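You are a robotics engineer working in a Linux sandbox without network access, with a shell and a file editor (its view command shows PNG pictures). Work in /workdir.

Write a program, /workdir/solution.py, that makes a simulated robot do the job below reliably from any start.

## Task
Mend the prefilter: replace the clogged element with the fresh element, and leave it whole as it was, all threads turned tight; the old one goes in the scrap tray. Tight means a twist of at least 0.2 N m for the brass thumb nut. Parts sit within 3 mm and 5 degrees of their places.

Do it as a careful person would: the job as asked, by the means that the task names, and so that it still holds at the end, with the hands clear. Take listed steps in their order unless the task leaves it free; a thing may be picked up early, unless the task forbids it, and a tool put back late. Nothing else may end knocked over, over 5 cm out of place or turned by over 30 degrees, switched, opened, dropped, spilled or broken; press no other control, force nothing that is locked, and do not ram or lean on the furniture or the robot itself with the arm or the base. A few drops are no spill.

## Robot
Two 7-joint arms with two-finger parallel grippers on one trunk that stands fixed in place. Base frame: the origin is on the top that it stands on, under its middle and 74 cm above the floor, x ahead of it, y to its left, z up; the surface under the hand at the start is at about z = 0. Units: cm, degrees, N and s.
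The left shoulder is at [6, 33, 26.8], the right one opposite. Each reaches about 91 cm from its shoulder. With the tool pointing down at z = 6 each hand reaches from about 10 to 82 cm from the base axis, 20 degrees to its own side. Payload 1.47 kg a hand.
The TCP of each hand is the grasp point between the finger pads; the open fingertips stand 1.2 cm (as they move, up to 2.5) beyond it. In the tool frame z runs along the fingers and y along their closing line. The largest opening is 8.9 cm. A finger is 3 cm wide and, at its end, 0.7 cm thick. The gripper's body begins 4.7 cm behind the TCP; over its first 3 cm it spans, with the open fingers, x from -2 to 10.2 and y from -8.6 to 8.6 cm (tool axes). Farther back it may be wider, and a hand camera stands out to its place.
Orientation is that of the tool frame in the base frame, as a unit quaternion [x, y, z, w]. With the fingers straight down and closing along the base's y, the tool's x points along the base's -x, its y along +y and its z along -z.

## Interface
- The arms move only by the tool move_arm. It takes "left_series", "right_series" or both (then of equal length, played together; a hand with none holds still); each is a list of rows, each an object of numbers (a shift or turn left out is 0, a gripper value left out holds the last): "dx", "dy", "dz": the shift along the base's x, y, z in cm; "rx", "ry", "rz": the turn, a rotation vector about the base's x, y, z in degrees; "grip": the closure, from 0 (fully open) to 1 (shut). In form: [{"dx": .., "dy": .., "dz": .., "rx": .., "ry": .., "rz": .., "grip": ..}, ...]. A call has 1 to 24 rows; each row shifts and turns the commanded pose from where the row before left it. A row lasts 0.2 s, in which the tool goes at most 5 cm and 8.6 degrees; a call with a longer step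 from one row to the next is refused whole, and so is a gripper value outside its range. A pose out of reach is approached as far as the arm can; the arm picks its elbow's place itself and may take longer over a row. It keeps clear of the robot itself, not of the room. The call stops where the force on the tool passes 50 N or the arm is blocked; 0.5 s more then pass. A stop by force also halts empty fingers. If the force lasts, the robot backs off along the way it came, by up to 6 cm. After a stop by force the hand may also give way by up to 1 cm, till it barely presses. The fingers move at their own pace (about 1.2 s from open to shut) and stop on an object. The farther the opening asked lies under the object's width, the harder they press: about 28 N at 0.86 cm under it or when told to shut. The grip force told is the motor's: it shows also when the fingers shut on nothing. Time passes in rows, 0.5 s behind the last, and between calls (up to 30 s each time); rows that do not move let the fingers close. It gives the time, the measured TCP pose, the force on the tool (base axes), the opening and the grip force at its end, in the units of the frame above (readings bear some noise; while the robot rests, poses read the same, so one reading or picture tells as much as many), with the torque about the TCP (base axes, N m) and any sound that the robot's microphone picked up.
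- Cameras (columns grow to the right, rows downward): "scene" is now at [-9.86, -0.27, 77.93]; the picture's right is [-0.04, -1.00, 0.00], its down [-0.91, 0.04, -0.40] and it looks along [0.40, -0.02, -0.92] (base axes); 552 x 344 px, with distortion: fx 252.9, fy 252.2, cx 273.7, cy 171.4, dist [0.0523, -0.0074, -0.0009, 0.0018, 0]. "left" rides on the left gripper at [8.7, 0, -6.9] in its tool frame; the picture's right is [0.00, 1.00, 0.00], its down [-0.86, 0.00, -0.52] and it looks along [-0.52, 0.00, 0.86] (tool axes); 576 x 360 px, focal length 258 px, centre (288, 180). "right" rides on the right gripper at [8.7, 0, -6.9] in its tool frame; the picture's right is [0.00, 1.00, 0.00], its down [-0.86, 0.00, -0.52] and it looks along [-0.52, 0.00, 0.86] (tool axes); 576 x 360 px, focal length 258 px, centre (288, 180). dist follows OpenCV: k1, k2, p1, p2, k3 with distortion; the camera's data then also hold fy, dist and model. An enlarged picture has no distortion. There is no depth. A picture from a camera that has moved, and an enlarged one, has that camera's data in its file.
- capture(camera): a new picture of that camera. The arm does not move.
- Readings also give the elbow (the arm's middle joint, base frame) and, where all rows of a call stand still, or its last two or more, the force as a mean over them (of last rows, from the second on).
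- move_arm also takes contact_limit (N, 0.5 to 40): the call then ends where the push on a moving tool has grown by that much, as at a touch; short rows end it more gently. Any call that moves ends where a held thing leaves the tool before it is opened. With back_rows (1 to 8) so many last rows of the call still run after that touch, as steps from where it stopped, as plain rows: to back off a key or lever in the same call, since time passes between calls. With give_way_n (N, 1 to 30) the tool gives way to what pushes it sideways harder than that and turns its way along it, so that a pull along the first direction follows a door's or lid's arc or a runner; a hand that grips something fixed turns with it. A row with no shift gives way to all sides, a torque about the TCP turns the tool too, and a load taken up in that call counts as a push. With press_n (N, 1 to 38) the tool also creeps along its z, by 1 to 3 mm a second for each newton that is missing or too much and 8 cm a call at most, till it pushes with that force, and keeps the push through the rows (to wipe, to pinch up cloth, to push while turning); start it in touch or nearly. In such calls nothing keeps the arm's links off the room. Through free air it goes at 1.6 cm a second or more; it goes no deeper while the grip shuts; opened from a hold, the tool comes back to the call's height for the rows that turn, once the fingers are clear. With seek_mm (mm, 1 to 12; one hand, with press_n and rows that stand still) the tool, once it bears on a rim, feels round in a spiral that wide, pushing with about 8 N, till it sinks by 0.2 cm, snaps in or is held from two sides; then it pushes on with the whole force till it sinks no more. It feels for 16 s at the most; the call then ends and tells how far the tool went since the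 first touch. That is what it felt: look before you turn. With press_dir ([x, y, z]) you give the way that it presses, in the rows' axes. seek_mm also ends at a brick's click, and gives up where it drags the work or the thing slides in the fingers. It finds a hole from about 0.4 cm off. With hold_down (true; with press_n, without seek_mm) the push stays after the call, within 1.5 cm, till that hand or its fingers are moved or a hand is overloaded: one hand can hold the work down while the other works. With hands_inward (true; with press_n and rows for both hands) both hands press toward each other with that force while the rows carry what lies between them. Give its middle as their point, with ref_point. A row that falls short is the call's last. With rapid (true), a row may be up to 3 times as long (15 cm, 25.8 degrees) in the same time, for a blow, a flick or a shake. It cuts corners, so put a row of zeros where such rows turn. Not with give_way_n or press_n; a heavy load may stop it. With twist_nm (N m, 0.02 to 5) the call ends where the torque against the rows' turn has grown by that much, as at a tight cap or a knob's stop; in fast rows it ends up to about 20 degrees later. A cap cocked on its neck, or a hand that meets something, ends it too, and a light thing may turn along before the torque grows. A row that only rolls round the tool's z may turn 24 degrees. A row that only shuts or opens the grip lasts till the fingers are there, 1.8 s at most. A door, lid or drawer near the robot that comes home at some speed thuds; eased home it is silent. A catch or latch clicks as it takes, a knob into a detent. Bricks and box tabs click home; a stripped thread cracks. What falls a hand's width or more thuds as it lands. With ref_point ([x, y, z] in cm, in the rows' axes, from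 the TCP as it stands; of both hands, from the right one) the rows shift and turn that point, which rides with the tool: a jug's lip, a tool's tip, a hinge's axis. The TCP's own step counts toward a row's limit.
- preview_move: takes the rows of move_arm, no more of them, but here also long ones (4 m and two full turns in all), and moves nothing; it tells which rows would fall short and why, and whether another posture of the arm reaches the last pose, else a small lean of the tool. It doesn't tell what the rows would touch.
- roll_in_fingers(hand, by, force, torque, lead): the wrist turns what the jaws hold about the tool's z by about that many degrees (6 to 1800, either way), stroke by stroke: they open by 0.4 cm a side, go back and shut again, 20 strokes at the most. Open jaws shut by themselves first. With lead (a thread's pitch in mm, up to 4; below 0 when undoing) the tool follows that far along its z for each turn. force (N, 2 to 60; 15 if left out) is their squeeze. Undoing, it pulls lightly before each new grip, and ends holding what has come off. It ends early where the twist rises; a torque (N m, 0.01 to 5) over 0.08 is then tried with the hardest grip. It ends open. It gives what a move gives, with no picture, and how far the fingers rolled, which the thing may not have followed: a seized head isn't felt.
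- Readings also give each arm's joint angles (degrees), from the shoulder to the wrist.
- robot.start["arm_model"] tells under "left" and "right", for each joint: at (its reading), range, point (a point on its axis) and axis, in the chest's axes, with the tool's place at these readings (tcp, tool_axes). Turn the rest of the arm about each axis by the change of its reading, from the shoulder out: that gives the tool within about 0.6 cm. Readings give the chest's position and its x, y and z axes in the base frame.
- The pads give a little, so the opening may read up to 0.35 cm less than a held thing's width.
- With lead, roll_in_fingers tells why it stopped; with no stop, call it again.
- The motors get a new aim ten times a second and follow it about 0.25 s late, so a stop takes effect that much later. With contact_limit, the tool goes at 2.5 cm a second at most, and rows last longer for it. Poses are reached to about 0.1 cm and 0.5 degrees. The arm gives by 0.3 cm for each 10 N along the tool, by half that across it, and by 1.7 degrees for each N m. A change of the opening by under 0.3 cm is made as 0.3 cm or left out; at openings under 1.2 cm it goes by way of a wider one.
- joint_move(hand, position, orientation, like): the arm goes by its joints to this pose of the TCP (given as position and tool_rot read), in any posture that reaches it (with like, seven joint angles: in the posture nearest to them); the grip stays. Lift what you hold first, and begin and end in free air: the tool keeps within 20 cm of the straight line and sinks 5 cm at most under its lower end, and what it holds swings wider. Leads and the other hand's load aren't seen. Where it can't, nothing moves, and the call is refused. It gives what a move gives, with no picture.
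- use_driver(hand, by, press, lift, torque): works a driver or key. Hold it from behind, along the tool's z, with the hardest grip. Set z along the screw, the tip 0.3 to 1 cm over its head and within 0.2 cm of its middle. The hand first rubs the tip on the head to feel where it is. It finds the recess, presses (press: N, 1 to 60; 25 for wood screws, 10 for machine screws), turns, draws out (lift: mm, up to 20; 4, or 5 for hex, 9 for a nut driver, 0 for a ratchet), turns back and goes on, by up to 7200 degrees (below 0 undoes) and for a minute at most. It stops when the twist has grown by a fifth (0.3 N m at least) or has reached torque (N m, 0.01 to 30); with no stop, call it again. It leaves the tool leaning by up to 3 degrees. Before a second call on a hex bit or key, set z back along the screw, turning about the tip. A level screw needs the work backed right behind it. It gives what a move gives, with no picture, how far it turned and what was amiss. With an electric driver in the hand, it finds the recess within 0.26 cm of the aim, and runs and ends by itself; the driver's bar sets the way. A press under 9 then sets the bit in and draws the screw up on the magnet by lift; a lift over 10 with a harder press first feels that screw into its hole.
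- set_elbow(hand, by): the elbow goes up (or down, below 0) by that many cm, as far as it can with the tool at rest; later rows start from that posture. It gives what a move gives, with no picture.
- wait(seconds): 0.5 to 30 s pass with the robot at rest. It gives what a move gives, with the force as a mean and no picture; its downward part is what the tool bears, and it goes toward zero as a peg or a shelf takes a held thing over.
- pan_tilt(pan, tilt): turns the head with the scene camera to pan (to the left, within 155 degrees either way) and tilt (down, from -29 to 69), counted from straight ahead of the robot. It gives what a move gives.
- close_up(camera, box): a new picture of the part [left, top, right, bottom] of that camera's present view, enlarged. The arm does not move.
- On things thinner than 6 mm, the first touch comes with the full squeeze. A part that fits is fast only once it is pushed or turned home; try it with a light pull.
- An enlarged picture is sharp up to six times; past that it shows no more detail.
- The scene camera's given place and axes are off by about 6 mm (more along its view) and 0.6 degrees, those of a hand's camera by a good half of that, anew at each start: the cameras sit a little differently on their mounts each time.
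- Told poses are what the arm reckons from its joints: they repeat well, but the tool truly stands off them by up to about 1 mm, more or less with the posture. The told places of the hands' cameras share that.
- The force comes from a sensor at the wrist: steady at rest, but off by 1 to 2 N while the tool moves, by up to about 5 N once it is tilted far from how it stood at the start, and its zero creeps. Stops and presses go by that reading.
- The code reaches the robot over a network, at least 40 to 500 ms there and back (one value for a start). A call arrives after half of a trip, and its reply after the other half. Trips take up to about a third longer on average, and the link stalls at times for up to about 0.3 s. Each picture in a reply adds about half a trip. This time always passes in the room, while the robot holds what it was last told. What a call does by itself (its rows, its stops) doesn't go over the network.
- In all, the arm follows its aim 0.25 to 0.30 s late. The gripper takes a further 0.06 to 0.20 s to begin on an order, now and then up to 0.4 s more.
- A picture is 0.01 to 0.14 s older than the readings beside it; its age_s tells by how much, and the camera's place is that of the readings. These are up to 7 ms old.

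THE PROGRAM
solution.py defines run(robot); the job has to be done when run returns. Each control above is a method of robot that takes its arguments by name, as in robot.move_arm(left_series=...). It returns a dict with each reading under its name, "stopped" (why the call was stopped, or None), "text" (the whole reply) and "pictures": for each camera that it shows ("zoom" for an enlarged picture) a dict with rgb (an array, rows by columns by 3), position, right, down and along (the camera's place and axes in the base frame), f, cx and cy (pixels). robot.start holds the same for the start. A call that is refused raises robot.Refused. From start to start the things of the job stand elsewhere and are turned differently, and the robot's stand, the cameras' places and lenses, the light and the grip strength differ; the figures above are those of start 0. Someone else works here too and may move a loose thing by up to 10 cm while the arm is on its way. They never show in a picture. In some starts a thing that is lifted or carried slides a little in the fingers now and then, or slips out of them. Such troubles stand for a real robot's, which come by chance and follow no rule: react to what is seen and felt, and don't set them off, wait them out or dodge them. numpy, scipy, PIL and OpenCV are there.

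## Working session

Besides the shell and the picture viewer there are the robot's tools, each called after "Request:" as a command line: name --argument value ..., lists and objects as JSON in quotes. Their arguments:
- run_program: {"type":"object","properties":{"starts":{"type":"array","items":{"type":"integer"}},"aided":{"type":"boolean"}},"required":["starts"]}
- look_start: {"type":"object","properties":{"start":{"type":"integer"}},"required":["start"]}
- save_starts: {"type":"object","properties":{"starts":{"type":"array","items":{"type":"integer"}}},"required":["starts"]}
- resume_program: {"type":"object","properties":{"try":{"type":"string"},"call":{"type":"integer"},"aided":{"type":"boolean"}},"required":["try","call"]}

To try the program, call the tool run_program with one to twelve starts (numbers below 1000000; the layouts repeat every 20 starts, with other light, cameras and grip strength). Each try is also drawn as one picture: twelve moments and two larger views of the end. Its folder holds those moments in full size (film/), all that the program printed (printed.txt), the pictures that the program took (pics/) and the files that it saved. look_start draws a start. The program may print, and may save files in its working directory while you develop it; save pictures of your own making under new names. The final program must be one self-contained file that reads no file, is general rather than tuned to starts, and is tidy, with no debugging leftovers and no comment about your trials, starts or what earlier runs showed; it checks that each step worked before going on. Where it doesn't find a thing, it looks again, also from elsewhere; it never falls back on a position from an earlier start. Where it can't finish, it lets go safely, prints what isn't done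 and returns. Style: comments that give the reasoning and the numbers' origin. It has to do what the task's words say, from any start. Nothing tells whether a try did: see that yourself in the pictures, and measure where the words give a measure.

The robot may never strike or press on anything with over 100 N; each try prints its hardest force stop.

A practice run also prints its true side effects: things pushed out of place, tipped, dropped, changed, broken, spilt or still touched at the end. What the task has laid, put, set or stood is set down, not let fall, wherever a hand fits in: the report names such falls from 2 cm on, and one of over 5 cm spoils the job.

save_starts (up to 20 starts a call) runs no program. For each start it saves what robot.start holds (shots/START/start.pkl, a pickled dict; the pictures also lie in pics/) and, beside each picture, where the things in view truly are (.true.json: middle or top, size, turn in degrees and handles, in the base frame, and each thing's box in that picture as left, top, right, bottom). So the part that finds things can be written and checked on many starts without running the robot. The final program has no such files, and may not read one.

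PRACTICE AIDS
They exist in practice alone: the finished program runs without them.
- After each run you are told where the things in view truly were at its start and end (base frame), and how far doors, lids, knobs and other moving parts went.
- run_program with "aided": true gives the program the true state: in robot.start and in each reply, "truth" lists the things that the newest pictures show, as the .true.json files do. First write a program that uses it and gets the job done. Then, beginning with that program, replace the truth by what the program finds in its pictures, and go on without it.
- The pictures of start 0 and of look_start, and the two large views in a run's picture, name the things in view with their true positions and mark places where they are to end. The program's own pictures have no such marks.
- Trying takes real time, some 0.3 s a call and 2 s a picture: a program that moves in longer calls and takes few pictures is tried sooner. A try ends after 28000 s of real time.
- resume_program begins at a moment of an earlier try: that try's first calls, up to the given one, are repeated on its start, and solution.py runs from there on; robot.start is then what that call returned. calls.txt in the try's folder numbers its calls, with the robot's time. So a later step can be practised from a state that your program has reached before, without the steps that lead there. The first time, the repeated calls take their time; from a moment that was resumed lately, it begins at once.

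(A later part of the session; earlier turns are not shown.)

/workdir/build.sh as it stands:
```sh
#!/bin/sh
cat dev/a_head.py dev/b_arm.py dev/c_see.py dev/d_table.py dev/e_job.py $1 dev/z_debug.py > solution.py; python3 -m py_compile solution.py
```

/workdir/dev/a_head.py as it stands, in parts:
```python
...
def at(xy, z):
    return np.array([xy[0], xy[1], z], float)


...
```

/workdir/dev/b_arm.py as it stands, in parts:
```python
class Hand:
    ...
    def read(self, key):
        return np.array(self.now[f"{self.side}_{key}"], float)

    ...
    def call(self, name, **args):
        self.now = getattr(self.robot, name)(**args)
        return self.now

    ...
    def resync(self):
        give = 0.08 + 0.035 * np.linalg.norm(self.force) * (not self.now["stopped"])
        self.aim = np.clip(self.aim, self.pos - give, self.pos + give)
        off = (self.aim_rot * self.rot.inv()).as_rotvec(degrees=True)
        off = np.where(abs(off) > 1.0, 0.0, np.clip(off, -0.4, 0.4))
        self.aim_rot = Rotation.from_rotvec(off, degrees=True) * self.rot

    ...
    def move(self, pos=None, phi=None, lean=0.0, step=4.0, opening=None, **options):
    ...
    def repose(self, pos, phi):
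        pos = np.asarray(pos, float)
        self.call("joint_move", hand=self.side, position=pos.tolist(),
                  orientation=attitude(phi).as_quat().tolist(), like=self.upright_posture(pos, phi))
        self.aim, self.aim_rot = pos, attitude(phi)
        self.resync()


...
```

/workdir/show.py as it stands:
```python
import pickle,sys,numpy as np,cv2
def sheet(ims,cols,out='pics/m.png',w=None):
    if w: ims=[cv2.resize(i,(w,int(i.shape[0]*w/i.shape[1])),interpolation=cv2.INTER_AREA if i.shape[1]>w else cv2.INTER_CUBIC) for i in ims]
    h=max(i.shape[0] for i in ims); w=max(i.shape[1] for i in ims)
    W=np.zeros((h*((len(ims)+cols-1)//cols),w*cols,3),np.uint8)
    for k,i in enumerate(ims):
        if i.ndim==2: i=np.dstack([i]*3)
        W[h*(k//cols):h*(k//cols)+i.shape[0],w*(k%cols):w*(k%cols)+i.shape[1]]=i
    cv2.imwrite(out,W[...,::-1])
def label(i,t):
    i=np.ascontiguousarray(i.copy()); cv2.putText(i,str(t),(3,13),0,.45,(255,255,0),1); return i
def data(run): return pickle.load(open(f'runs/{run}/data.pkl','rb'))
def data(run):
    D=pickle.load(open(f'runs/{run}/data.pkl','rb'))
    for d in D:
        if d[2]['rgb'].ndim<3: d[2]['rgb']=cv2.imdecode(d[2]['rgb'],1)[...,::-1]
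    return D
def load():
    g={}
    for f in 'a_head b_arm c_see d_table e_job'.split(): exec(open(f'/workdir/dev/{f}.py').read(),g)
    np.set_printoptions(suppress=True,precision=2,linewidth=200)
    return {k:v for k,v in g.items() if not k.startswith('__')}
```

View /workdir/start0/pics/000_scene.png

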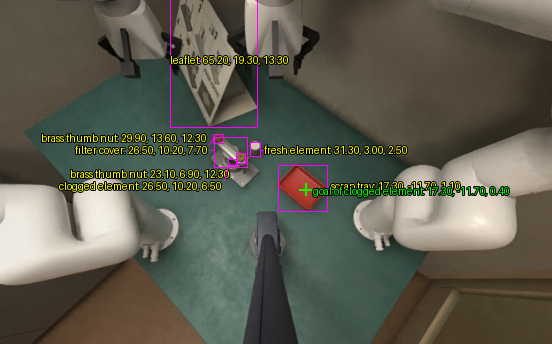

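```bash
cd /workdir && cat tab.py && python3 tab.py 2>&1 | head -40; ls runs | tail -40; ls runs/020_start18; cat runs/020_start0/log.txt | cut -c1-220 | grep -v settle | head -150
```

```text
import json,pickle,glob,sys
for s in (map(int,sys.argv[1:]) if len(sys.argv)>1 else range(20)):
    d=pickle.load(open(f'shots/{s}/start.pkl','rb'))
    T={}
    for c in ('scene','left','right'):
        for o in json.load(open(f'shots/{s}/pics/000_{c}.true.json'))['things']:
            T[o['name']]=o
    def f(n):
        o=T.get(n)
        return f"{n[:6]} {o['centre'][:2]} y{o['yaw']}" if o else n+' -'
    print(s,'L',d['left_position'],'R',d['right_position'],'|',*[f(n) for n in ('filter cover','fresh element','scrap tray','leaflet')], set(T)-{'filter cover','fresh element','scrap tray','leaflet','scrap','brass thumb nut','clogged element'})
0 L [38.66, 25.44, 31.26] R [31.89, -2.49, 37.53] | filter [26.5, 10.2] y-135.0 fresh  [31.3, 3.0] y113.0 scrap  [17.3, -11.7] y-135.0 leafle [65.2, 19.3] y-156.0 set()
1 L [43.41, 47.19, 30.17] R [39.01, -3.06, 32.73] | filter [26.5, 10.2] y-135.0 fresh  [19.2, 19.4] y123.0 scrap  [17.3, -11.7] y-135.0 leafle [66.2, 17.5] y-120.0 set()
2 L [38.38, 25.99, 33.43] R [46.15, -2.63, 37.78] | filter [26.5, 10.2] y-135.0 fresh  [17.3, 5.1] y15.0 scrap tray - leafle [56.8, 7.0] y-145.0 set()
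3 L [33.28, 20.69, 39.3] R [38.26, -8.26, 34.43] | filter [26.5, 10.2] y-135.0 fresh  [32.2, 0.4] y-172.0 scrap  [17.3, -11.7] y-135.0 leafle [55.4, 2.8] y-135.0 set()
4 L [33.48, 20.28, 38.48] R [38.27, -8.25, 35.9] | filter [26.5, 10.2] y-135.0 fresh  [17.1, 0.8] y151.0 scrap  [17.3, -11.7] y-135.0 leafle [61.3, 20.1] y-121.0 set()
5 L [32.99, 37.16, 37.24] R [49.68, 0.44, 29.71] | filter [33.6, 17.3] y-135.0 fresh  [35.4, 1.6] y132.0 scrap  [24.4, -4.6] y-135.0 leafle [59.5, 5.9] y-134.0 set()
6 L [33.14, 20.87, 39.95] R [31.73, -4.38, 38.35] | filter [23.0, 6.7] y-135.0 fresh  [33.3, 12.9] y-24.0 scrap  [13.4, -10.5] y-148.0 leafle [60.8, 10.7] y-126.0 set()
7 L [39.62, 34.55, 31.69] R [46.28, 1.04, 29.5] | filter [26.5, 10.2] y-135.0 fresh  [16.4, 9.5] y180.0 scrap  [15.9, -4.9] y-132.0 leafle [58.0, 6.0] y-138.0 set()
8 L [35.37, 29.85, 34.9] R [49.61, -6.71, 35.77] | filter [30.1, 13.8] y-135.0 fresh  [31.4, -1.1] y-61.0 scrap tray - leafle [60.7, 11.5] y-144.0 set()
9 L [39.53, 24.02, 32.44] R [37.56, -11.16, 37.31] | filter [26.5, 10.2] y-135.0 fresh  [27.4, -4.0] y-52.0 scrap  [17.3, -11.7] y-135.0 leafle [64.6, 17.2] y-125.0 set()
10 L [40.88, 49.71, 38.84] R [46.22, -1.65, 34.87] | filter [33.6, 17.3] y-135.0 fresh  [11.3, 10.2] y146.0 scrap  [24.4, -4.6] y-135.0 leafle [56.4, 13.6] y-149.0 set()
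11 L [32.05, 22.61, 37.42] R [38.84, -4.74, 33.43] | filter [26.5, 10.2] y-135.0 fresh  [14.8, 10.8] y179.0 scrap  [17.3, -11.7] y-135.0 leafle [50.9, 6.6] y-127.0 set()
12 L [37.3, 27.37, 31.79] R [38.88, -4.49, 31.93] | filter [26.5, 10.3] y-135.0 fresh  [12.1, 1.3] y31.0 scrap  [17.3, -11.7] y-135.0 leafle [51.0, 1.1] y-138.0 set()
13 L [36.25, 36.37, 33.73] R [38.79, -5.24, 34.83] | filter [26.5, 10.2] y-135.0 fresh  [37.7, 16.0] y89.0 scrap  [21.1, -6.0] y110.0 leafle [65.3, 15.3] y-139.0 set()
14 L [39.62, 29.54, 34.5] R [39.03, -3.04, 30.85] | filter [26.5, 10.2] y-135.0 fresh  [13.0, 13.1] y52.0 scrap  [17.3, -11.7] y-135.0 leafle [64.6, 16.9] y-123.0 set()
15 L [39.45, 24.23, 40.22] R [46.05, -4.79, 34.56] | filter [23.0, 6.7] y-135.0 fresh  [19.3, 12.0] y-70.0 scrap tray - leafle [49.8, 6.3] y-130.0 set()
16 L [36.9, 27.93, 36.75] R [37.97, -9.6, 34.08] | filter [23.0, 6.7] y-135.0 fresh  [32.7, 2.3] y-5.0 scrap  [12.7, -6.8] y-43.0 leafle [57.1, 4.5] y-139.0 set()
17 L [41.29, 39.61, 33.28] R [46.21, -2.55, 38.42] | filter [26.5, 10.2] y-135.0 fresh  [19.1, 15.4] y-136.0 scrap tray - leafle [59.7, 10.3] y-139.0 set()
18 L [33.64, 20.03, 36.02] R [31.86, -3.38, 39.93] | filter [26.5, 10.2] y-135.0 fresh  [30.4, -3.7] y-151.0 scrap  [17.3, -11.7] y-135.0 leafle [60.9, 18.6] y-123.0 set()
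19 L [34.74, 30.56, 38.76] R [39.06, -2.25, 40.15] | filter [30.1, 13.8] y-135.0 fresh  [27.4, 19.3] y139.0 scrap  [20.9, -8.1] y-135.0 leaflet - set()
007_start0
008_start0
009_start0
010_start0
011_start0
012_start0
013_start10
013_start6
013_start8
014_start20
014_start21
014_start22
014_start23
014_start24
014_start25
014_start26
014_start27
014_start28
014_start29
014_start30
014_start31
015_start1
016_start0
017_start0
018_start0
019_start0
019_start10
019_start3
020_start0
020_start1
020_start10
020_start12
020_start13
020_start14
020_start15
020_start16
020_start17
020_start18
020_start19
020_start3
calls.txt
data.pkl
film
film.png
log.txt
pics
printed.txt
solution.py
  15   24.5 sight 0 (([23.02 6.86] 1.28 0.80 True))
  16   24.5 sight 1 (([29.75 13.60] 1.29 0.75 True))
  18   28.8 sight 0 (([23.05 7.05] 1.29 0.83 True))
  19   28.8 sight 1 (([29.78 13.79] 1.30 0.75 True))
  19   28.8 studs ([23.13 6.94] [29.86 13.68]) 0.00 [-0.01 0.13 -0.00 -0.00 0.03 -0.02]
  21   31.4 sight 0 (([23.11 6.87] 1.28 0.62 True))
  23   35.1 sight 0 (([23.07 6.90] 1.28 0.65 True))
  25   38.7 sight 0 (([23.08 6.90] 1.28 0.69 True))
  27   40.7 sight 1 (([29.88 13.71] 1.28 0.64 True))
  29   44.4 sight 1 (([29.91 13.69] 1.28 0.71 True))
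  31   48.0 sight 1 (([29.87 13.69] 1.28 0.74 True))
  31   48.0 studs ([23.08 6.89] [29.89 13.70]) 0.02 [0.16 0.13 -0.10 -0.01 -0.27 -0.00] 9.63
  32   48.0 go_over [23.08 6.89] phi 143.82 room 1.30 z 17.30 2
  65  160.6 unscrew -17.18 14 [-6.00 -6.50 -6.30 -6.20 -6.70 -6.80 -7.40 -9.40 -6.90 -6.60 -4.30 -4.60 -6.30 -0.50] 2.60 [34.80 -2.70 31.70 130.60 1.80 51.70 -78.80] -0.05
  66  160.6 held (([23.07 6.87] 1.30 0.66 True))
  66  160.6 in_hand nut 1 [0.04 0.02] (true [0.03 0.02 2.09] 0)
  67  160.6 go_over [30.58 -5.11] phi 93.61 room 3.08 z 17.80 2
  71  170.4 set_down nut 1 True -0.02 [0.80 -0.50 0.60]
  74  173.4 go_over [29.89 13.70] phi 139.91 room 1.30 z 17.30 2
 108  287.2 unscrew -21.09 14 [-6.50 -6.00 -5.90 -7.60 -4.90 -5.60 -6.40 -6.30 -6.10 -8.50 -5.80 -6.60 -6.20 -2.00] 2.60 [30.40 16.70 35.50 110.10 -11.50 56.50 -68.70] -0.01
 109  287.2 held (([29.75 13.75] 1.30 0.69 True))
 109  287.2 in_hand nut 2 [0.10 0.02] (true [0.02 -0.02 2.02] 0)
 110  287.2 go_over [35.89 21.20] phi 46.13 room 3.66 z 17.80 2
 113  294.2    ! set_elbow right hand out of reach, approached as far as the arm can: row 1
 113  294.2 elbow [48.00 33.00 18.00 82.00 -11.00 67.00 21.00] [48.00 33.00 18.00 82.00 -11.00 67.00 21.00] [-0.09 0.07 0.09]
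 115  299.5 set_down nut 2 True 0.00 [0.70 -0.10 0.40]
 117  302.4 MARK cover
 118  302.4 go_over [26.48 10.29] phi 45.03 room 2.40 z 17.30 2
 124  312.9 grip cover 2.80 [1.10 -0.40 0.30] [27.60]
 125  315.5 lift None
 127  315.5 holes (([23.28 7.08] 0.37 0.88 False) ([29.99 13.78] 0.37 0.89 False))
 127  315.5 in_hand cover [0.17 0.02] (true [0.04 0.05 5.16] 0)
 128  315.5 go_over [12.98 13.29] phi 44.88 room 4.70 z 23.50 2
 132  325.6 set_down cover True 0.15 [0.70 -0.10 -1.40]
 134  328.5 MARK old
 135  328.5 go_over [26.48 10.29] phi 49.68 room 3.00 z 17.30 2
 140  338.2 grip clogged element 3.16 [0.80 0.10 0.50] [15.90]
 141  340.7 lift None
 142  340.7 held (([26.54 10.52] 1.56 0.58 True))
 142  340.7 in_hand clogged element [0.24 0.03] (true [0.05 0.10 3.23] 0)
 143  340.7 go_over [17.35 -11.25] phi 47.44 room 8.46 z 20.40 2
 146  346.9    ! set_elbow right hand out of reach, approached as far as the arm can: row 1
 146  346.9 elbow [46.00 -48.00 14.00 158.00 11.00 69.00 4.00] [59.00 -47.00 4.00 159.00 2.00 68.00 13.00] [-0.04 0.07 0.01]
 147  346.9 tray [17.35 -11.25] ([17.40 -11.70] 45.00 True)
 148  346.9 go_over [17.35 -11.25] phi 47.44 room 8.46 z 20.40 2
 150  352.5 set_down clogged element True 0.10 [0.60 0.30 0.70]
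 152  355.4 MARK fresh
 153  355.4 go_over [31.23 3.29] phi -49.81 room 1.94 z 17.30 2
 157  362.4 discs (([31.27 3.05] 1.61 0.84 False))
 159  364.2 discs ()
 160  364.2 go_over [31.27 3.05] phi -50.03 room 2.12 z 17.30 2
 163  368.2 discs (([34.57 7.54] 1.61 0.76 False))
 164  368.2 go_over [34.57 7.54] phi -50.17 room 1.27 z 17.30 2
 167  371.4 discs (([34.61 7.52] 1.59 0.76 False))
 169  373.1 discs (([34.55 7.67] 1.52 0.64 False))
 176  384.3 grip fresh element 3.12 [0.60 -0.40 0.30] [16.30]
 177  384.3 go_over [26.48 10.29] phi 34.68 room 3.00 z 20.40 2
 180  389.9 held (([26.65 10.40] 1.58 0.42 False))
 180  389.9 in_hand fresh element [0.16 0.03] (true [0.06 0.02 3.14] 0)
 181  392.3 MARK insert fresh element
 212  448.6 TOL fresh element (0.10 0 0.03 0.80) (0.10 90 0.02 1.30) (0.16 0 0.01 0.40) (0.16 90 1.47 0.90) (0.22 0 1.47 0.40) (0.22 90 1.56 0.70)
 213  448.6 held (([25.61 10.00] 1.43 0.29 False))
 213  448.6 in_hand fresh element [-0.75 0.01] (true [0.06 0.06 3.14] 1)
 215  454.6 insert fresh element True [0.01 0.02 0.01] [0.70 -0.40 0.20]
 217  457.6 MARK cover back
 218  457.6 go_over [12.94 13.43] phi 45.03 room 4.83 z 17.30 2
 222  462.9 bars ((0.75 [12.84 13.47] 44) (0.64 [12.84 13.47] 48))
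 224  465.3 bars ((0.78 [12.88 13.51] 44) (0.63 [13.02 13.51] 48))
 226  465.3 holes (([9.56 10.09] 0.37 0.86 False) ([16.37 16.88] 0.37 0.87 False))
 230  473.5 grip cover 2.80 [0.00 -0.10 0.40] [27.50]
 231  473.5 go_over [26.48 10.29] phi 45.03 room 3.70 z 23.50 2
 235  477.6 holes (([23.10 6.87] 0.37 0.89 False) ([29.89 13.71] 0.37 0.69 False))
 235  477.6 in_hand cover [0.02 0.02] (true [-0.03 0.05 5.04] 0)
 240  484.4 MARK insert cover
 270  546.1 TOL cover (0.10 0 0.52 0.40) (0.10 90 0.06 0.90) (0.16 0 2.40 0.40) (0.16 90 2.33 0.50)
 272  546.1 holes (([22.93 7.01] 0.37 0.87 False) ([29.77 13.79] 0.37 0.84 False))
 272  546.1 in_hand cover [0.02 0.02] (true [-0.01 0.08 5.09] 0)
 276  557.5 insert cover True [-0.00 0.03 0.04] [-0.40 -0.30 -2.00]
 278  560.5 MARK nut back
 279  560.5 go_over [30.56 -5.06] phi 48.68 room 4.06 z 17.30 2
 283  566.0 discs (([30.56 -5.03] 1.34 0.84 True))
 285  567.9 discs (([30.56 -5.06] 1.30 0.81 True))
 292  578.2 grip nut 1 2.56 [-0.10 -0.70 0.10] [27.60]
 293  578.2 go_over [23.08 6.89] phi 143.82 room 1.69 z 17.80 2
 296  584.0 held (([22.84 7.05] 1.29 0.62 True))
 296  584.0 in_hand nut 1 [0.16 0.02] (true [0.00 0.03 2.16] 0)
 297  585.5 MARK insert nut 1
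 318  616.1 TOL nut 1 (0.10 0 0.68 0.40) (0.10 90 0.72 0.60) (0.16 0 1.66 0.60) (0.16 90 1.02 4.60)
 319  616.1 held (([22.63 6.96] 1.23 0.53 True))
 319  616.1 in_hand nut 1 [0.59 0.02] (true [0.06 0.04 2.57] 0)
 321  620.4 insert nut 1 True [-0.01 -0.02 1.04] [-0.20 -0.70 0.50]
 325  624.6 rise 0.55 -17.08 ((23.10 6.90 12.90) -152.00 0)
 336  652.3 rise 0.40 -17.48 ((23.10 6.90 12.70) -76.00 0)
 347  680.1 rise 0.20 -17.48 ((23.10 6.90 12.50) 0.00 0)
 358  707.1 rise 0.03 -16.88 ((23.10 6.90 12.30) 77.00 0)
 360  710.9 MARK nut back
 361  710.9 go_over [35.82 21.29] phi 31.22 room 3.75 z 17.30 2
 363  715.1    ! set_elbow right hand out of reach, approached as far as the arm can: row 1
 363  715.1 elbow [42.00 35.00 27.00 82.00 -16.00 68.00 40.00] [51.00 33.00 14.00 82.00 -8.00 66.00 35.00] [0.08 -0.04 -0.06]
 365  717.2 discs (([35.89 21.36] 1.36 0.89 True))
 367  719.3 discs (([35.87 21.37] 1.31 0.86 True))
 374  729.7 grip nut 2 2.52 [0.00 -0.40 0.40] [27.50]
 375  729.7 go_over [29.89 13.70] phi 139.91 room 1.69 z 17.80 2
 378  737.1    ! set_elbow right hand out of reach, approached as far as the arm can: row 1
 378  737.1 elbow [32.00 16.00 34.00 109.00 -10.00 58.00 -70.00] [32.00 16.00 34.00 109.00 -10.00 58.00 -70.00] [0.10 -0.03 -0.01]
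 379  737.1 held (([30.02 13.62] 1.31 0.57 True))
 379  737.1 in_hand nut 2 [-0.04 0.02] (true [-0.05 -0.05 2.07] 0)
 384  743.0 MARK insert nut 2
 385  746.0 insert nut 2 True [0.03 -0.09 0.53] [0.10 -0.70 0.50]
 389  749.8 rise 0.51 -20.96 ((29.90 13.60 12.90) 173.00 0)
 400  778.6 rise 0.33 -21.39 ((29.90 13.60 12.70) -111.00 0)
 411  807.1 rise 0.19 -21.19 ((29.90 13.60 12.50) -36.00 0)
 422  834.3 rise 0.01 -8.08 ((29.90 13.60 12.30) 93.00 0)
 425  838.3 go_over [29.89 13.70] phi 139.91 room 1.30 z 17.30 2
 443  863.3 tight [0.06 0.06 0.08 0.09 0.09 0.10 0.10 0.13 0.13 0.17] ((29.90 13.60 12.30) -57.00 0) ((26.50 10.30 7.70) -135.00 0) -0.01
 445  866.0 go_over [23.08 6.89] phi 143.82 room 1.30 z 17.30 2
 463  890.1 tight [0.11 0.12 0.23 0.31 0.37 0.30 0.27 0.22 0.23 0.17] ((23.10 6.90 12.30) -4.00 0) ((26.50 10.30 7.70) -135.00 0) 0.05
 465  892.9 go_over [29.89 13.70] phi 139.91 room 1.30 z 17.30 2
 483  916.9 tight [0.33 0.38 0.32 0.29 0.24 0.20 0.18 0.14 0.08 0.16] ((29.90 13.60 12.30) -58.00 0) ((26.50 10.30 7.70) -135.00 0) -0.02
 485  919.7 go_over [23.08 6.89] phi 143.82 room 1.30 z 17.30 2
 503  943.6 tight [0.15 0.11 0.06 0.23 0.35 0.34 0.27 0.29 0.25 0.23] ((23.10 6.90 12.30) -6.00 0) ((26.50 10.30 7.70) -135.00 0) -0.02
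 505  946.3 go_over [29.89 13.70] phi 139.91 room 1.30 z 17.30 2
 523  972.9 tight [0.27 0.38 0.38 0.29 0.30 0.26 0.18 0.18 0.12 0.13] ((29.90 13.60 12.30) -59.00 0) ((26.50 10.30 7.70) -135.00 0) -0.05
 525  975.9 go_over [23.08 6.89] phi 143.82 room 1.30 z 17.30 2
 543  999.9 tight [0.20 0.15 0.11 0.12 0.28 0.31 0.29 0.28 0.22 0.23] ((23.10 6.90 12.30) -8.00 0) ((26.50 10.30 7.70) -135.00 0) 0.04
```

```bash
cd /workdir && cat runs/020_start18/printed.txt | tail -30; cat runs/020_start17/printed.txt | tail; tail -5 runs/020_start18/log.txt | cut -c1-400; tail -4 runs/020_start17/log.txt | cut -c1-400; python3 - <<'E'
from show import *
ims=[]
for r in ('020_start18','020_start17','020_start1'):
    D=data(r)
    for d in D[-4:]:
        ims.append(label(d[2]['rgb'],f"{r} {d[0]} {d[1]}"))
sheet(ims,4,w=480)
E
```

```text
in go_over
    raise Trouble("a place is out of reach")
<run_path>.Trouble: a place is out of reach

ped in row 6 (right hand): the held thing left the tool; the commanded pose is now the measured one

 186  368.7 bars ((0.43 [8.51 16.32] 40) (0.39 [9.07 17.02] 44))
 187  368.7 go_over [12.95 13.34] phi 44.00 room 4.81 z 17.30 2
 191  372.8 bars ((0.58 [-0.31 -0.20] 0) (0.47 [4.59 4.42] 8))
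 197  372.8 Traceback (most recent call last): /   File "solution.py", line 924, in run /     _run(spy) /     ~~~~^^^^^ /   File "solution.py", line 861, in run /     Job(robot).do() /     ~~~~~~~~~~~~~^^ /   File "solution.py", line 847, in do /     self.fetch(self.cover) /     ~~~~~~~~~~^^^^^^^^^^^^ /   File "solution.py", line 671, in fetch /     phi = self.go_over(thing.xy, thing.grip_z, self.
 199  376.2 end ((fresh element (26.50 10.30 6.50) 0) (filter cover (3.60 20.80 2.40) 90) (brass thumb nut (35.90 21.20 0.90) 0) (brass thumb nut (36.60 2.40 0.90) 0) (clogged element (17.00 -11.80 2.90) 0) (scrap tray (17.30 -11.60 1.10) 0))
 150  333.7 go_over [18.55 -6.35] phi 49.78 room 3.35 z 20.40 2
 152  337.6    ! move_arm heard: thud | stopped in row 6 (right hand): the held thing left the tool; the commanded pose is now the measured one
 152  337.6 b(robot).do() /     ~~~~~~~~~~~~~^^ /   File "solution.py", line 839, in do /     self.go_over(tray.xy, 6.0, self.opening(self.old), self.roll_choices(tray.xy), but=("tray",)) /     ~~~~~~~~~~~~^^^^^^^^^^^^^^^^^^^^^^^^^^^^^^^^^^^^^^^^^^^^^^^^^^^^^^^^^^^^^^^^^^^^^^^^^^^^^^^^^ /   File "solution.py", line 597, in go_over /     hand.move(pos, roll, step=3.0) /     ~~~~~~~~~^^^^^^^^^^^^^^^
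 154  339.3 end ((fresh element (19.10 15.40 2.50) 0) (filter cover (28.10 28.30 3.70) 0) (brass thumb nut (37.50 19.60 0.90) 0) (brass thumb nut (32.10 -0.50 0.90) 0) (clogged element (25.80 1.20 1.60) 90) (scrap tray (18.70 -6.60 1.10) 0) (leaflet (59.70 10.30 13.30) 0))
```

View /workdir/pics/m.png

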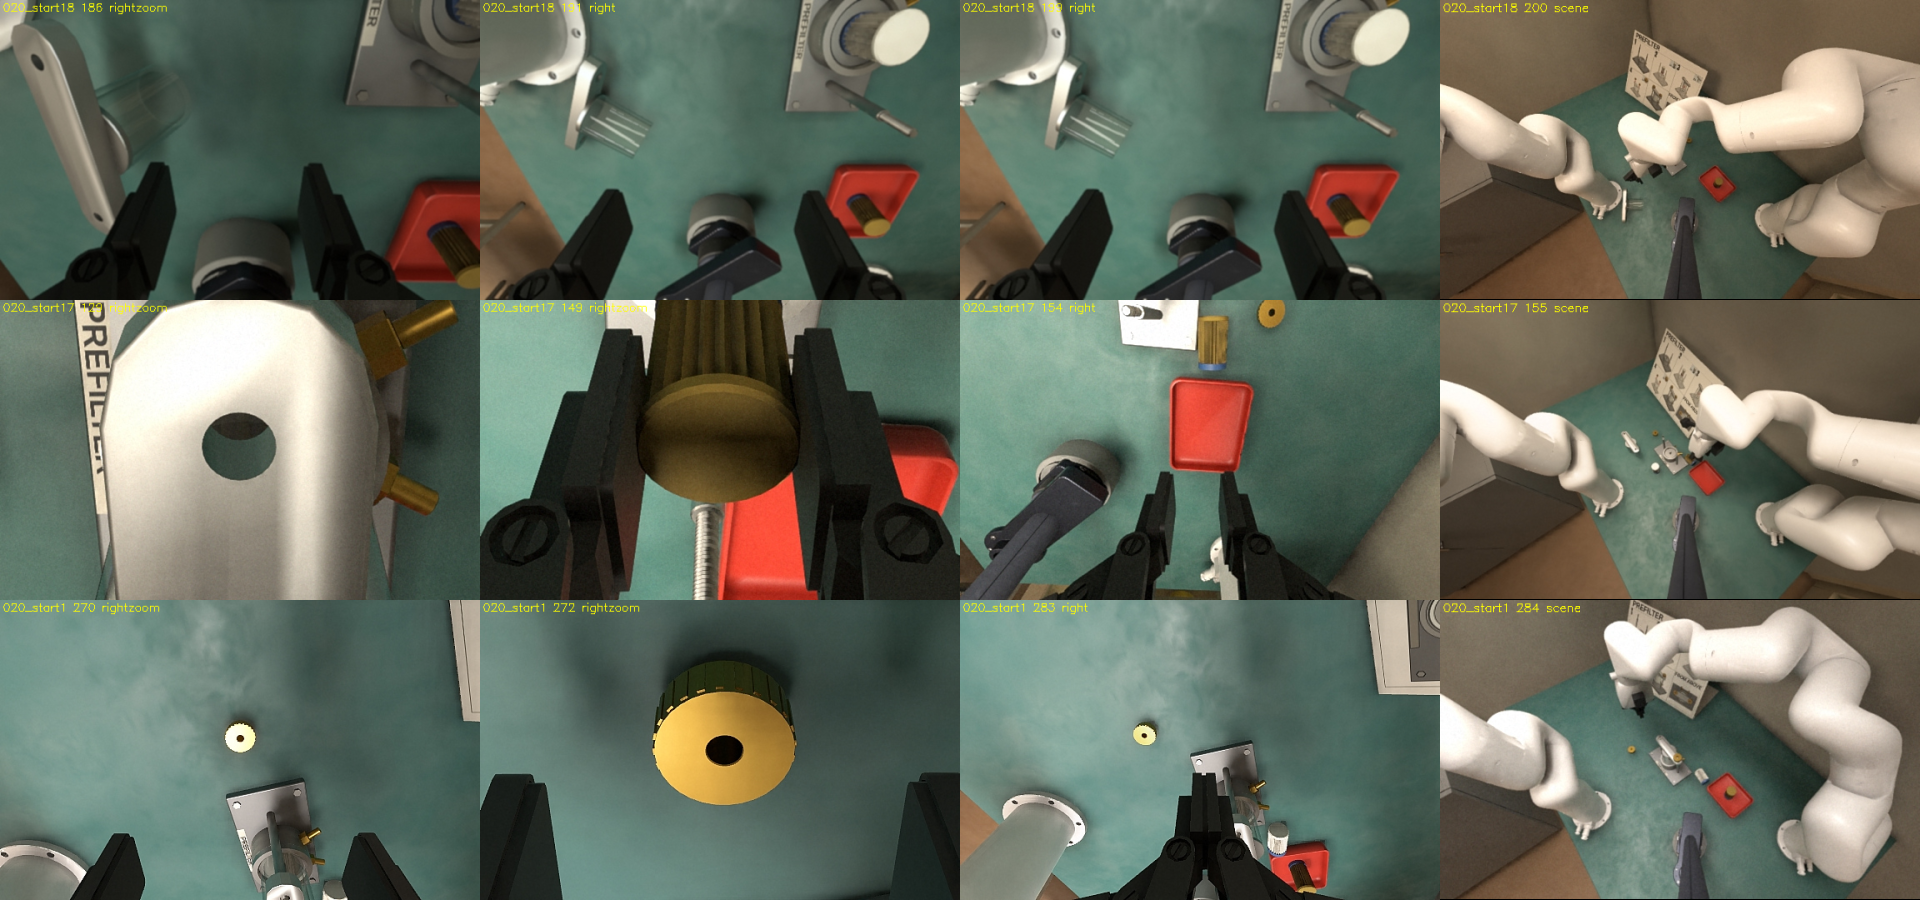

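```bash
cd /workdir && tail -60 runs/014_start20/solution.py; python3 - <<'E'
import pickle,numpy as np
for s in range(20,32):
    D=pickle.load(open(f'runs/014_start{s}/data.pkl','rb'))
    out=[];last=None
    for d in D:
        tr=[x for x in d if isinstance(x,list) and x and isinstance(x[0],dict)]
        if not tr: continue
        for t in tr[0]:
            if t['name']=='fresh element':
                k=(tuple(np.round(t['centre'],0)),round(t['tilt']))
                if k!=last: out.append((d[0],t['centre'],t['tilt'])); last=k
    print(s,out)
E
```

```text
def run(robot):
    L=Hand(robot,'left'); R=Hand(robot,'right'); T={}; DATA=[]
    def note(r):
        for t in r.get('truth',[]):
            if 'centre' in t: T[t['name']]=t
    def snap(cam,tag,P=None,rad=3):
        r=robot.capture(camera=cam); note(r); p=r['pictures'][cam]
        DATA.append((tag,cam,p,R.pos,R.rot.as_quat(),r['truth']))
        for Q in ([] if P is None else P):
            u,v=px(p,Q); hv=max(31,int(p['f']*rad/np.linalg.norm(np.array(Q)-p['position']))); hu=int(hv*1.6)
            H,W=p['rgb'].shape[:2]; hv=min(hv,H//2); hu=min(hu,W//2)
            u=int(np.clip(u,hu,W-hu)); v=int(np.clip(v,hv,H-hv))
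            z=robot.close_up(camera=cam,box=[u-hu,v-hv,u+hu,v+hv])['pictures']['zoom']
            DATA.append((tag,cam+'zoom',z,R.pos,R.rot.as_quat(),r['truth']))
    def say(tag):
        e=[l for l in R.now['text'].split('\n') if not l.startswith(('left','right_','right joints','chest','head','time'))]
        print(tag,R.now['time'],R.pos,'w',R.width,'F',R.force,'J',R.joints.round(),e or '')
    note(robot.start)
    L.move([36,48,36],L.phi+(-70 if L.joints[6]>0 else 90))
    L.repose([11,82,32],85)
    R.move(R.pos+[0,0,3],135)
    R.move([20,-20,40],90); say('clear'); print(L.joints.round())
    R.repose(R.aim,90)
    robot.pan_tilt(pan=8,tilt=62)
    snap('scene','survey')
    C=np.array(T['filter cover']['centre'][:2]); N=[C+s*4.8*unit(45) for s in (-1,1)]
    snap('scene','survey',[at(C,6),T['fresh element']['centre']],8)
    snap('scene','survey',[[24,4,0]],26)
    R.move(at(C,36),135)
    for phi,z in ((135,24),(45,22),(-30,30)):
        R.move(at(C,z),phi); snap('right','cal',[at(n,13) for n in N],2.2)
    R.move(at(C,22),135)
    spots=[C+14*unit(135)+5*unit(45),C+14*unit(135)-3*unit(45)]
    try:
      for k in range(4):
        E=np.array(T['fresh element']['centre'][:2])
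        for i in range(3):
            phi=135 if (E-C)@unit(135)>-3 or k else (170 if (E-C)@unit(45)<0 else 45)
            if E[0]<20 and k==0: phi=100 if E[1]>5 else 20
            R.move(at(E,21),phi,opening=6)
            snap('right','hover',[at(E,3)],5)
            E2=np.array(T['fresh element']['centre'][:2])
            if np.linalg.norm(E2-E)<0.3: break
            print('MOVED',E,E2); E=E2
        if T['fresh element']['tilt']>10: break
        if k==0 and np.linalg.norm(E-C)<15 and (E-C)@unit(135)<-3 and phi==170: R.move(phi=45)
        R.move(at(E,9)); snap('right','near',[at(E,4)],3.5); E2=np.array(T['fresh element']['centre'][:2])
        if np.linalg.norm(E2-E)>0.3: print('MOVED late',E,E2); R.move(at(E,21)); continue
        R.move(at(E,5.8),step=1); R.grip(2.7); say('grip')
        try:
            S=spots[k%2]
            for P,ph in ((at(E,21),None),(at(S,21),135),(at(S,7),None)):
                R.move(P,ph,step=3); snap('right','held',[R.pos+[0,0,-1.5]] if P[2]==7 else None,3.5); t=T['fresh element']
                print('  held',R.now['time'],R.rot.inv().apply(np.array(t['centre'])-R.pos),t['tilt'],R.width)
            R.play([dict(dz=-0.15)]*20,contact_limit=4); say('down')
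        except Trouble as e:
            say('TROUBLE'); snap('right','lost'); print(T['fresh element']); robot.wait(seconds=2);snap('right','lost'); print(T['fresh element'])
        R.grip(6); R.move(at(R.pos,21))
    except Trouble as e: say('END '+str(e))
    pickle.dump(DATA,open('data.pkl','wb'))
20 [('survey', [31.3, 3.0, 2.5], 0)]
21 [('survey', [19.2, 19.4, 2.5], 0)]
22 [('survey', [17.3, 5.1, 2.5], 0)]
23 [('survey', [32.2, 0.4, 2.5], 0), ('held', [32.2, 0.4, 17.7], 0), ('lost', [23.4, 17.3, 17.7], 0), ('hover', [26.5, 17.6, 2.2], 72)]
24 [('survey', [17.1, 0.8, 2.5], 0), ('held', [17.2, 0.8, 17.7], 0), ('lost', [19.1, 16.2, 17.7], 0), ('hover', [19.5, 16.2, 2.5], 0), ('held', [19.5, 16.1, 17.7], 0), ('held', [14.5, 17.9, 17.6], 0), ('lost', [14.4, 17.9, 8.7], 0), ('hover', [14.4, 17.9, 2.5], 0)]
25 [('survey', [35.4, 1.6, 2.5], 0), ('held', [35.4, 1.6, 17.7], 0), ('lost', [29.0, 24.6, 17.7], 0), ('hover', [29.0, 24.5, 2.5], 0), ('held', [29.1, 24.7, 17.8], 0), ('lost', [28.1, 24.7, 17.7], 0), ('hover', [31.3, 28.7, 1.6], 89)]
26 [('survey', [33.3, 12.9, 2.5], 0), ('held', [33.4, 12.9, 17.7], 0), ('lost', [23.7, 17.1, 17.7], 0), ('hover', [27.2, 21.6, 1.6], 89)]
27 [('survey', [16.4, 9.5, 2.5], 0), ('held', [16.4, 9.4, 17.7], 0), ('lost', [18.0, 15.2, 17.7], 0), ('hover', [17.9, 15.2, 2.5], 0), ('held', [18.0, 15.2, 17.7], 0), ('held', [14.4, 17.9, 17.7], 0), ('lost', [14.4, 18.0, 16.8], 0), ('hover', [14.4, 18.0, 2.5], 0)]
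28 [('survey', [31.4, -1.1, 2.5], 0), ('held', [31.5, -1.0, 17.8], 0), ('lost', [25.3, 20.2, 2.5], 0)]
29 [('survey', [27.4, -4.0, 2.5], 0), ('held', [27.4, -3.9, 17.7], 0), ('lost', [22.1, 16.0, 17.7], 0), ('hover', [22.1, 15.9, 2.5], 0), ('held', [22.0, 15.9, 17.7], 0), ('lost', [16.7, 17.4, 17.7], 0), ('hover', [12.5, 14.5, 1.6], 89)]
30 [('survey', [11.3, 10.2, 2.5], 0), ('held', [11.2, 10.2, 17.7], 0), ('lost', [14.1, 13.8, 17.7], 1), ('hover', [19.9, 15.2, 1.6], 89)]
31 [('survey', [14.8, 10.8, 2.5], 0), ('held', [14.8, 10.8, 17.7], 0), ('lost', [16.2, 14.2, 17.6], 0), ('hover', [20.3, 15.3, 1.6], 89)]
```

```bash
cd /workdir && for r in runs/019_* runs/020_*; do echo "== $r"; grep -E "discs|bars|thud|left the tool|MARK|in_hand" $r/log.txt | grep -v "MARK insert" | awk '{$1="";print}' | sed -e 's/(true/T/' | cut -c1-75 | grep -vE "MARK|in_hand" | tr '\n' ';' | cut -c1-900; echo; done
```

```text
== runs/019_start0
 507.3 discs (([31.32 2.91] 1.61 0.99 False)); 509.5 discs (([31.25 2.94] 1.51 0.88 False)); 546.9 bars ((0.75 [13.01 13.11] 44) (0.63 [13.01 12.97] 48)); 549.3 bars ((0.51 [9.13 15.95] 40) (0.47 [9.55 19.59] 44)); 554.9 bars ((0.79 [9.27 19.31] 44) (0.79 [9.27 19.45] 48)); 559.0 bars ((0.66 [9.31 19.49] 44) (0.65 [9.17 19.49] 48)); 561.4 bars ((0.66 [9.21 19.39] 48) (0.64 [9.21 19.39] 44)); 603.4 discs (([30.57 -5.43] 1.33 0.97 True)); 605.9 discs (([30.57 -5.50] 1.30 0.99 True)); 852.3 discs (([35.89 20.76] 1.36 0.98 True)); 854.7 discs (([35.82 20.71] 1.30 0.98 True));

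== runs/019_start10

== runs/019_start3

== runs/020_start0
 362.4 discs (([31.27 3.05] 1.61 0.84 False)); 364.2 discs (); 368.2 discs (([34.57 7.54] 1.61 0.76 False)); 371.4 discs (([34.61 7.52] 1.59 0.76 False)); 373.1 discs (([34.55 7.67] 1.52 0.64 False)); 462.9 bars ((0.75 [12.84 13.47] 44) (0.64 [12.84 13.47] 48)); 465.3 bars ((0.78 [12.88 13.51] 44) (0.63 [13.02 13.51] 48)); 566.0 discs (([30.56 -5.03] 1.34 0.84 True)); 567.9 discs (([30.56 -5.06] 1.30 0.81 True)); 717.2 discs (([35.89 21.36] 1.36 0.89 True)); 719.3 discs (([35.87 21.37] 1.31 0.86 True));

== runs/020_start1
 330.5 discs (([19.26 19.37] 1.59 0.90 False)); 331.8 discs (([19.24 19.36] 1.58 0.71 False)); 355.4 bars ((0.75 [40.10 8.79] 44) (0.58 [39.96 8.79] 48)); 357.1 bars ((0.76 [40.14 8.69] 44) (0.61 [39.86 8.83] 48)); 383.6 discs (([32.13 -0.75] 1.31 0.85 True)); 385.0 discs (([32.19 -0.75] 1.31 0.78 True)); 487.9 discs (([35.94 21.06] 1.34 0.87 False)); 489.5 discs (([35.96 20.99] 1.30 0.86 True)); 499.7 ! move_arm stopped in row 5 (right hand): the held thing left the to; 499.7 ^^ / File "solution.py", line 791, in run_down / rise = self.insert(;

== runs/020_start10

== runs/020_start12
 328.7 discs (([12.21 1.29] 1.60 0.85 False)); 329.9 discs (([12.20 1.33] 1.60 0.69 False)); 359.6 bars ((0.74 [28.09 28.25] 44) (0.60 [27.95 28.39] 48)); 361.4 bars ((0.73 [27.99 28.29] 44) (0.59 [27.85 28.43] 48)); 391.3 discs (([12.53 12.94] 1.34 0.82 True)); 392.8 discs (([12.48 12.89] 1.30 0.75 True)); 501.5 discs (([35.93 21.10] 1.34 0.89 True)); 502.9 discs (([35.96 21.03] 1.32 0.85 True));

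== runs/020_start13
 322.8 discs (([37.68 16.09] 1.61 0.92 False)); 324.8 discs (([37.68 16.05] 1.58 0.60 False)); 347.9 bars ((0.74 [12.92 13.35] 44) (0.63 [12.92 13.49] 48)); 349.8 bars ((0.77 [12.96 13.39] 44) (0.64 [12.82 13.53] 48)); 381.9 discs (([32.06 -0.54] 1.32 0.82 True)); 383.3 discs (([32.05 -0.60] 1.31 0.79 True)); 482.4 discs (([33.01 24.24] 1.34 0.91 True)); 484.5 discs (([32.95 24.19] 1.30 0.86 True));

== runs/020_start14
 365.5 discs (([12.98 13.16] 1.60 0.81 False)); 367.3 discs (); 372.0 discs (([4.36 8.84] 1.61 0.92 False)); 375.6 discs (([4.32 8.83] 1.60 0.91 False)); 377.4 discs (([4.28 8.80] 1.59 0.87 False)); 413.3 bars ((0.77 [38.55 7.40] 44) (0.59 [38.41 7.40] 48)); 415.5 bars ((0.78 [38.45 7.30] 44) (0.63 [38.45 7.02] 48)); 446.7 discs (([30.65 -2.00] 1.32 0.84 True)); 448.8 discs (([30.61 -2.04] 1.31 0.83 True)); 569.4 discs (([35.93 21.21] 1.34 0.87 True)); 571.4 discs (([35.93 21.19] 1.31 0.86 True));

== runs/020_start15

== runs/020_start16
 342.3 discs (([32.72 2.32] 1.59 0.83 False)); 344.0 discs (([32.72 2.33] 1.57 0.84 False)); 373.9 bars ((0.68 [12.49 12.84] 44) (0.60 [12.35 12.98] 48)); 376.0 bars ((0.48 [7.21 17.08] 44) (0.47 [7.91 14.98] 36)); 380.4 bars ((0.77 [7.21 17.08] 44) (0.69 [7.21 17.22] 48)); 383.8 bars ((0.70 [7.25 17.26] 44) (0.64 [7.11 17.26] 48)); 385.8 bars ((0.67 [7.15 17.16] 44) (0.58 [7.29 17.16] 48)); 418.2 discs (([28.55 -5.75] 1.31 0.82 True)); 419.9 discs (([28.54 -5.70] 1.30 0.81 True)); 557.9 discs (([32.28 17.61] 1.31 0.82 True)); 559.7 discs (([32.34 17.61] 1.30 0.80 True));

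== runs/020_start17
 337.6 ! move_arm heard: thud | stopped in row 6 (right hand): the held thi; 337.6 b(robot).do() / ~~~~~~~~~~~~~^^ / File "solution.py", line 839, in d;

== runs/020_start18
 337.4 discs (([30.40 -3.55] 1.61 0.91 False)); 338.8 discs (([30.43 -3.62] 1.58 0.76 False)); 366.7 bars ((0.76 [12.95 13.34] 44) (0.66 [12.95 13.34] 48)); 368.7 bars ((0.43 [8.51 16.32] 40) (0.39 [9.07 17.02] 44)); 372.8 bars ((0.58 [-0.31 -0.20] 0) (0.47 [4.59 4.42] 8));

== runs/020_start19
 317.0 discs (([27.28 19.38] 1.59 0.81 False)); 318.1 discs (([27.28 19.38] 1.57 0.75 False)); 342.9 bars ((0.76 [38.92 6.37] 44) (0.65 [38.92 6.23] 48)); 344.6 bars ((0.78 [38.96 6.27] 44) (0.63 [38.82 6.41] 48)); 370.8 discs (([17.50 5.90] 1.32 0.83 True)); 372.1 discs (([17.54 5.90] 1.30 0.80 True)); 467.2 discs (([39.40 24.87] 1.34 0.90 True)); 468.7 discs (([39.42 24.83] 1.30 0.86 True));

== runs/020_start3
 326.2 discs (([32.13 0.38] 1.59 0.92 False)); 327.4 discs (([32.19 0.37] 1.59 0.84 False)); 357.1 bars ((0.73 [28.08 28.27] 44) (0.59 [27.94 28.41] 48)); 359.0 bars ((0.73 [28.12 28.31] 44) (0.56 [27.84 28.45] 48)); 389.4 discs (([12.70 12.96] 1.32 0.87 True)); 390.8 discs (([12.70 12.96] 1.30 0.72 True)); 501.4 discs (([35.97 21.14] 1.32 0.87 True)); 502.9 discs (([35.99 21.17] 1.30 0.84 True));
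```

```bash
cd /workdir && tail -12 runs/020_start15/log.txt | cut -c1-330; tail -8 runs/020_start15/calls.txt | cut -c1-250; python3 - <<'E'
from show import *
import pickle
D=data('020_start15')
ims=[label(d[2]['rgb'],f"{d[0]} {d[1]}") for d in D[-3:]]
import glob
for f in sorted(glob.glob('runs/020_start15/film/*'))[-3:]:
    ims.append(label(cv2.imread(f)[...,::-1],f[-20:]))
sheet(ims,3,w=620)
d=pickle.load(open('shots/15/start.pkl','rb'))
for k,v in d['arm_model']['right'].items(): print(k,v)
E
```

```text
 143  302.3     settle [0.05 -0.03 -0.04] 0.34
 146  307.5 grip clogged element 3.13 [-0.10 0.00 -0.10] [16.50]
 147  309.8 lift None
 148  309.8 held (([23.10 6.75] 1.56 0.52 True))
 148  309.8 in_hand clogged element [0.17 0.01] (true [0.04 -0.05 3.15] 0)
 149  309.8 go_over [13.55 -15.15] phi 52.07 room 7.93 z 20.40 2
 152  313.8 tray [13.55 -15.15] ([13.90 -15.20] 45.00 True)
 153  313.8 go_over [13.55 -15.15] phi 52.07 room 7.93 z 20.40 2
 154  316.3    ! move_arm the right forearm leant on something, up to 66 N | hardest press of base, trunk or arm so far: 57 N | stops so far: 1 | stopped in row 5 (right hand): the arm was blocked (forearm on something outside); the commanded pose is now the measured one
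 154  316.3 ~~^^^^^ /   File "solution.py", line 861, in run /     Job(robot).do() /     ~~~~~~~~~~~~~^^ /   File "solution.py", line 841, in do /     self.set_down(tray.xy, TRAY_FLOOR, but=("tray",)) /     ~~~~~~~~~~~~~^^^^^^^^^^^^^^^^^^^^^^^^^^^^^^^^^^^^ /   File "solution.py", line 712, in set_down /     hand.move(at(xy, z + 
 155  317.9    ! wait the right forearm leant on something, up to 31 N | hardest press of base, trunk or arm so far: 57 N | stops so far: 1
 156  317.9 end ((fresh element (19.30 12.00 2.50) 0) (filter cover (28.90 26.10 3.70) 0) (brass thumb nut (32.40 17.70 0.90) 0) (brass thumb nut (24.00 -7.20 0.90) 0) (clogged element (13.70 -15.40 4.50) 1) (scrap tray (13.80 -15.20 1.10) 0) (leaflet (49.80 6.30 13.30) 0))
150 311.4 s move_arm
151 313.8 s move_arm
152 313.9 s capture
153 314.1 s preview_move
154 316.3 s move_arm
155 317.9 s wait
156 318.0 s capture
157 318.2 s capture
at [27.79, 2.33, 7.58, 94.93, -0.32, 82.74, -144.59]
range [[-175.0, 175.0], [-116.0, 118.0], [-175.0, 175.0], [-3.0, 181.0], [-175.0, 175.0], [-95.0, 178.0], [-175.0, 175.0]]
point [[6.0, -33.0, 0.0], [6.0, -33.0, 0.0], [7.06, -32.44, 29.28], [11.33, -29.41, 29.07], [39.85, -9.19, 32.44], [39.85, -9.19, 32.44], [46.05, -4.79, 22.74]]
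axis [[0.0, 0.0, 1.0], [-0.4662, 0.8847, 0.0], [0.036, 0.019, 0.9992], [-0.5787, 0.8155, 0.0054], [0.8087, 0.5746, -0.1261], [-0.5793, 0.8152, -0.0001], [0.0003, 0.0, -1.0]]
slides [False, False, False, False, False, False, False]
tcp [46.05, -4.79, 7.76]
tool_axes [[-1.0, 0.0002, -0.0003], [0.0002, 1.0, 0.0], [0.0003, 0.0, -1.0]]
```

View /workdir/pics/m.png

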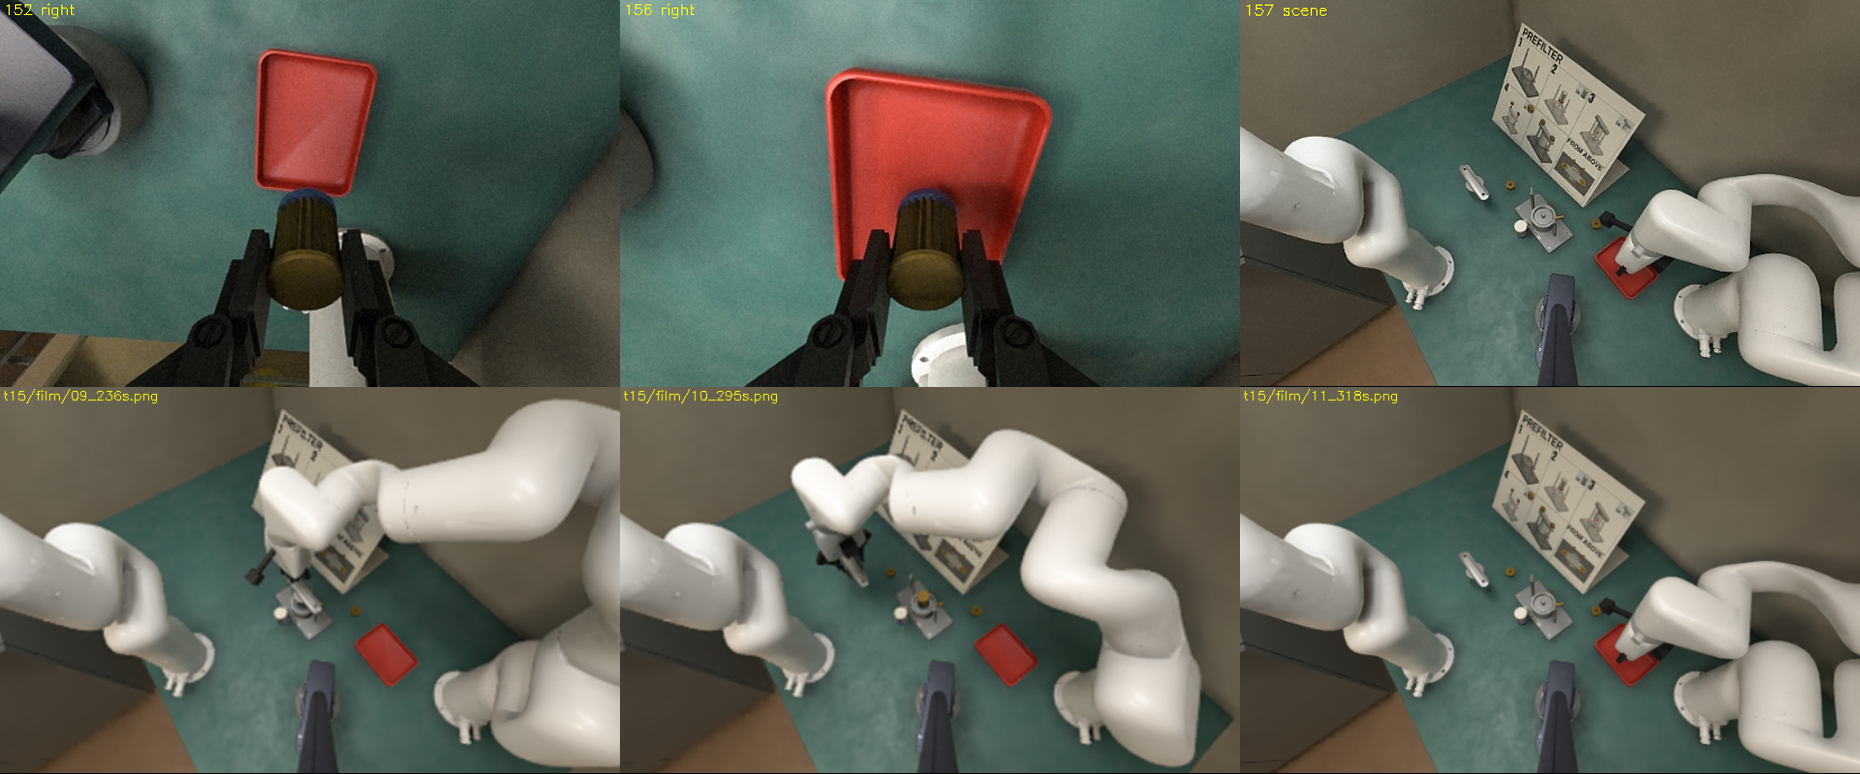

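```bash
cd /workdir && cat > dev/p1.py <<'E'

def run(robot):
    h = Hand(robot, "right")
    def say(t): print(t, h.pos.round(1), h.joints.round(), h.read("elbow").round(1), round(h.phi), h.now["stopped"])
    say("start")
    for xy, phi in (((16.0, -12.5), 64), ((16.0, -12.5), 110), ((16.0,-12.5), 20), ((13.9, -15.2), 66)):
        h.move(at((22, -4), 20), 60); h.repose(h.aim, 60); say("reposed")
        h.move(at(xy, 20), phi); say("over")
        for z in (16, 12, 9, 7):
            try: h.move(at(xy, z))
            except Trouble as e: print(e)
            say(z)
            e = h.read("elbow")
            if e[0] - e[1] > 58: break
        h.call("set_elbow", hand="right", by=8); h.resync(); say("elbow")
        h.move(at(xy, 20))
E
./build.sh dev/p1.py
```

```text
(no output)
```

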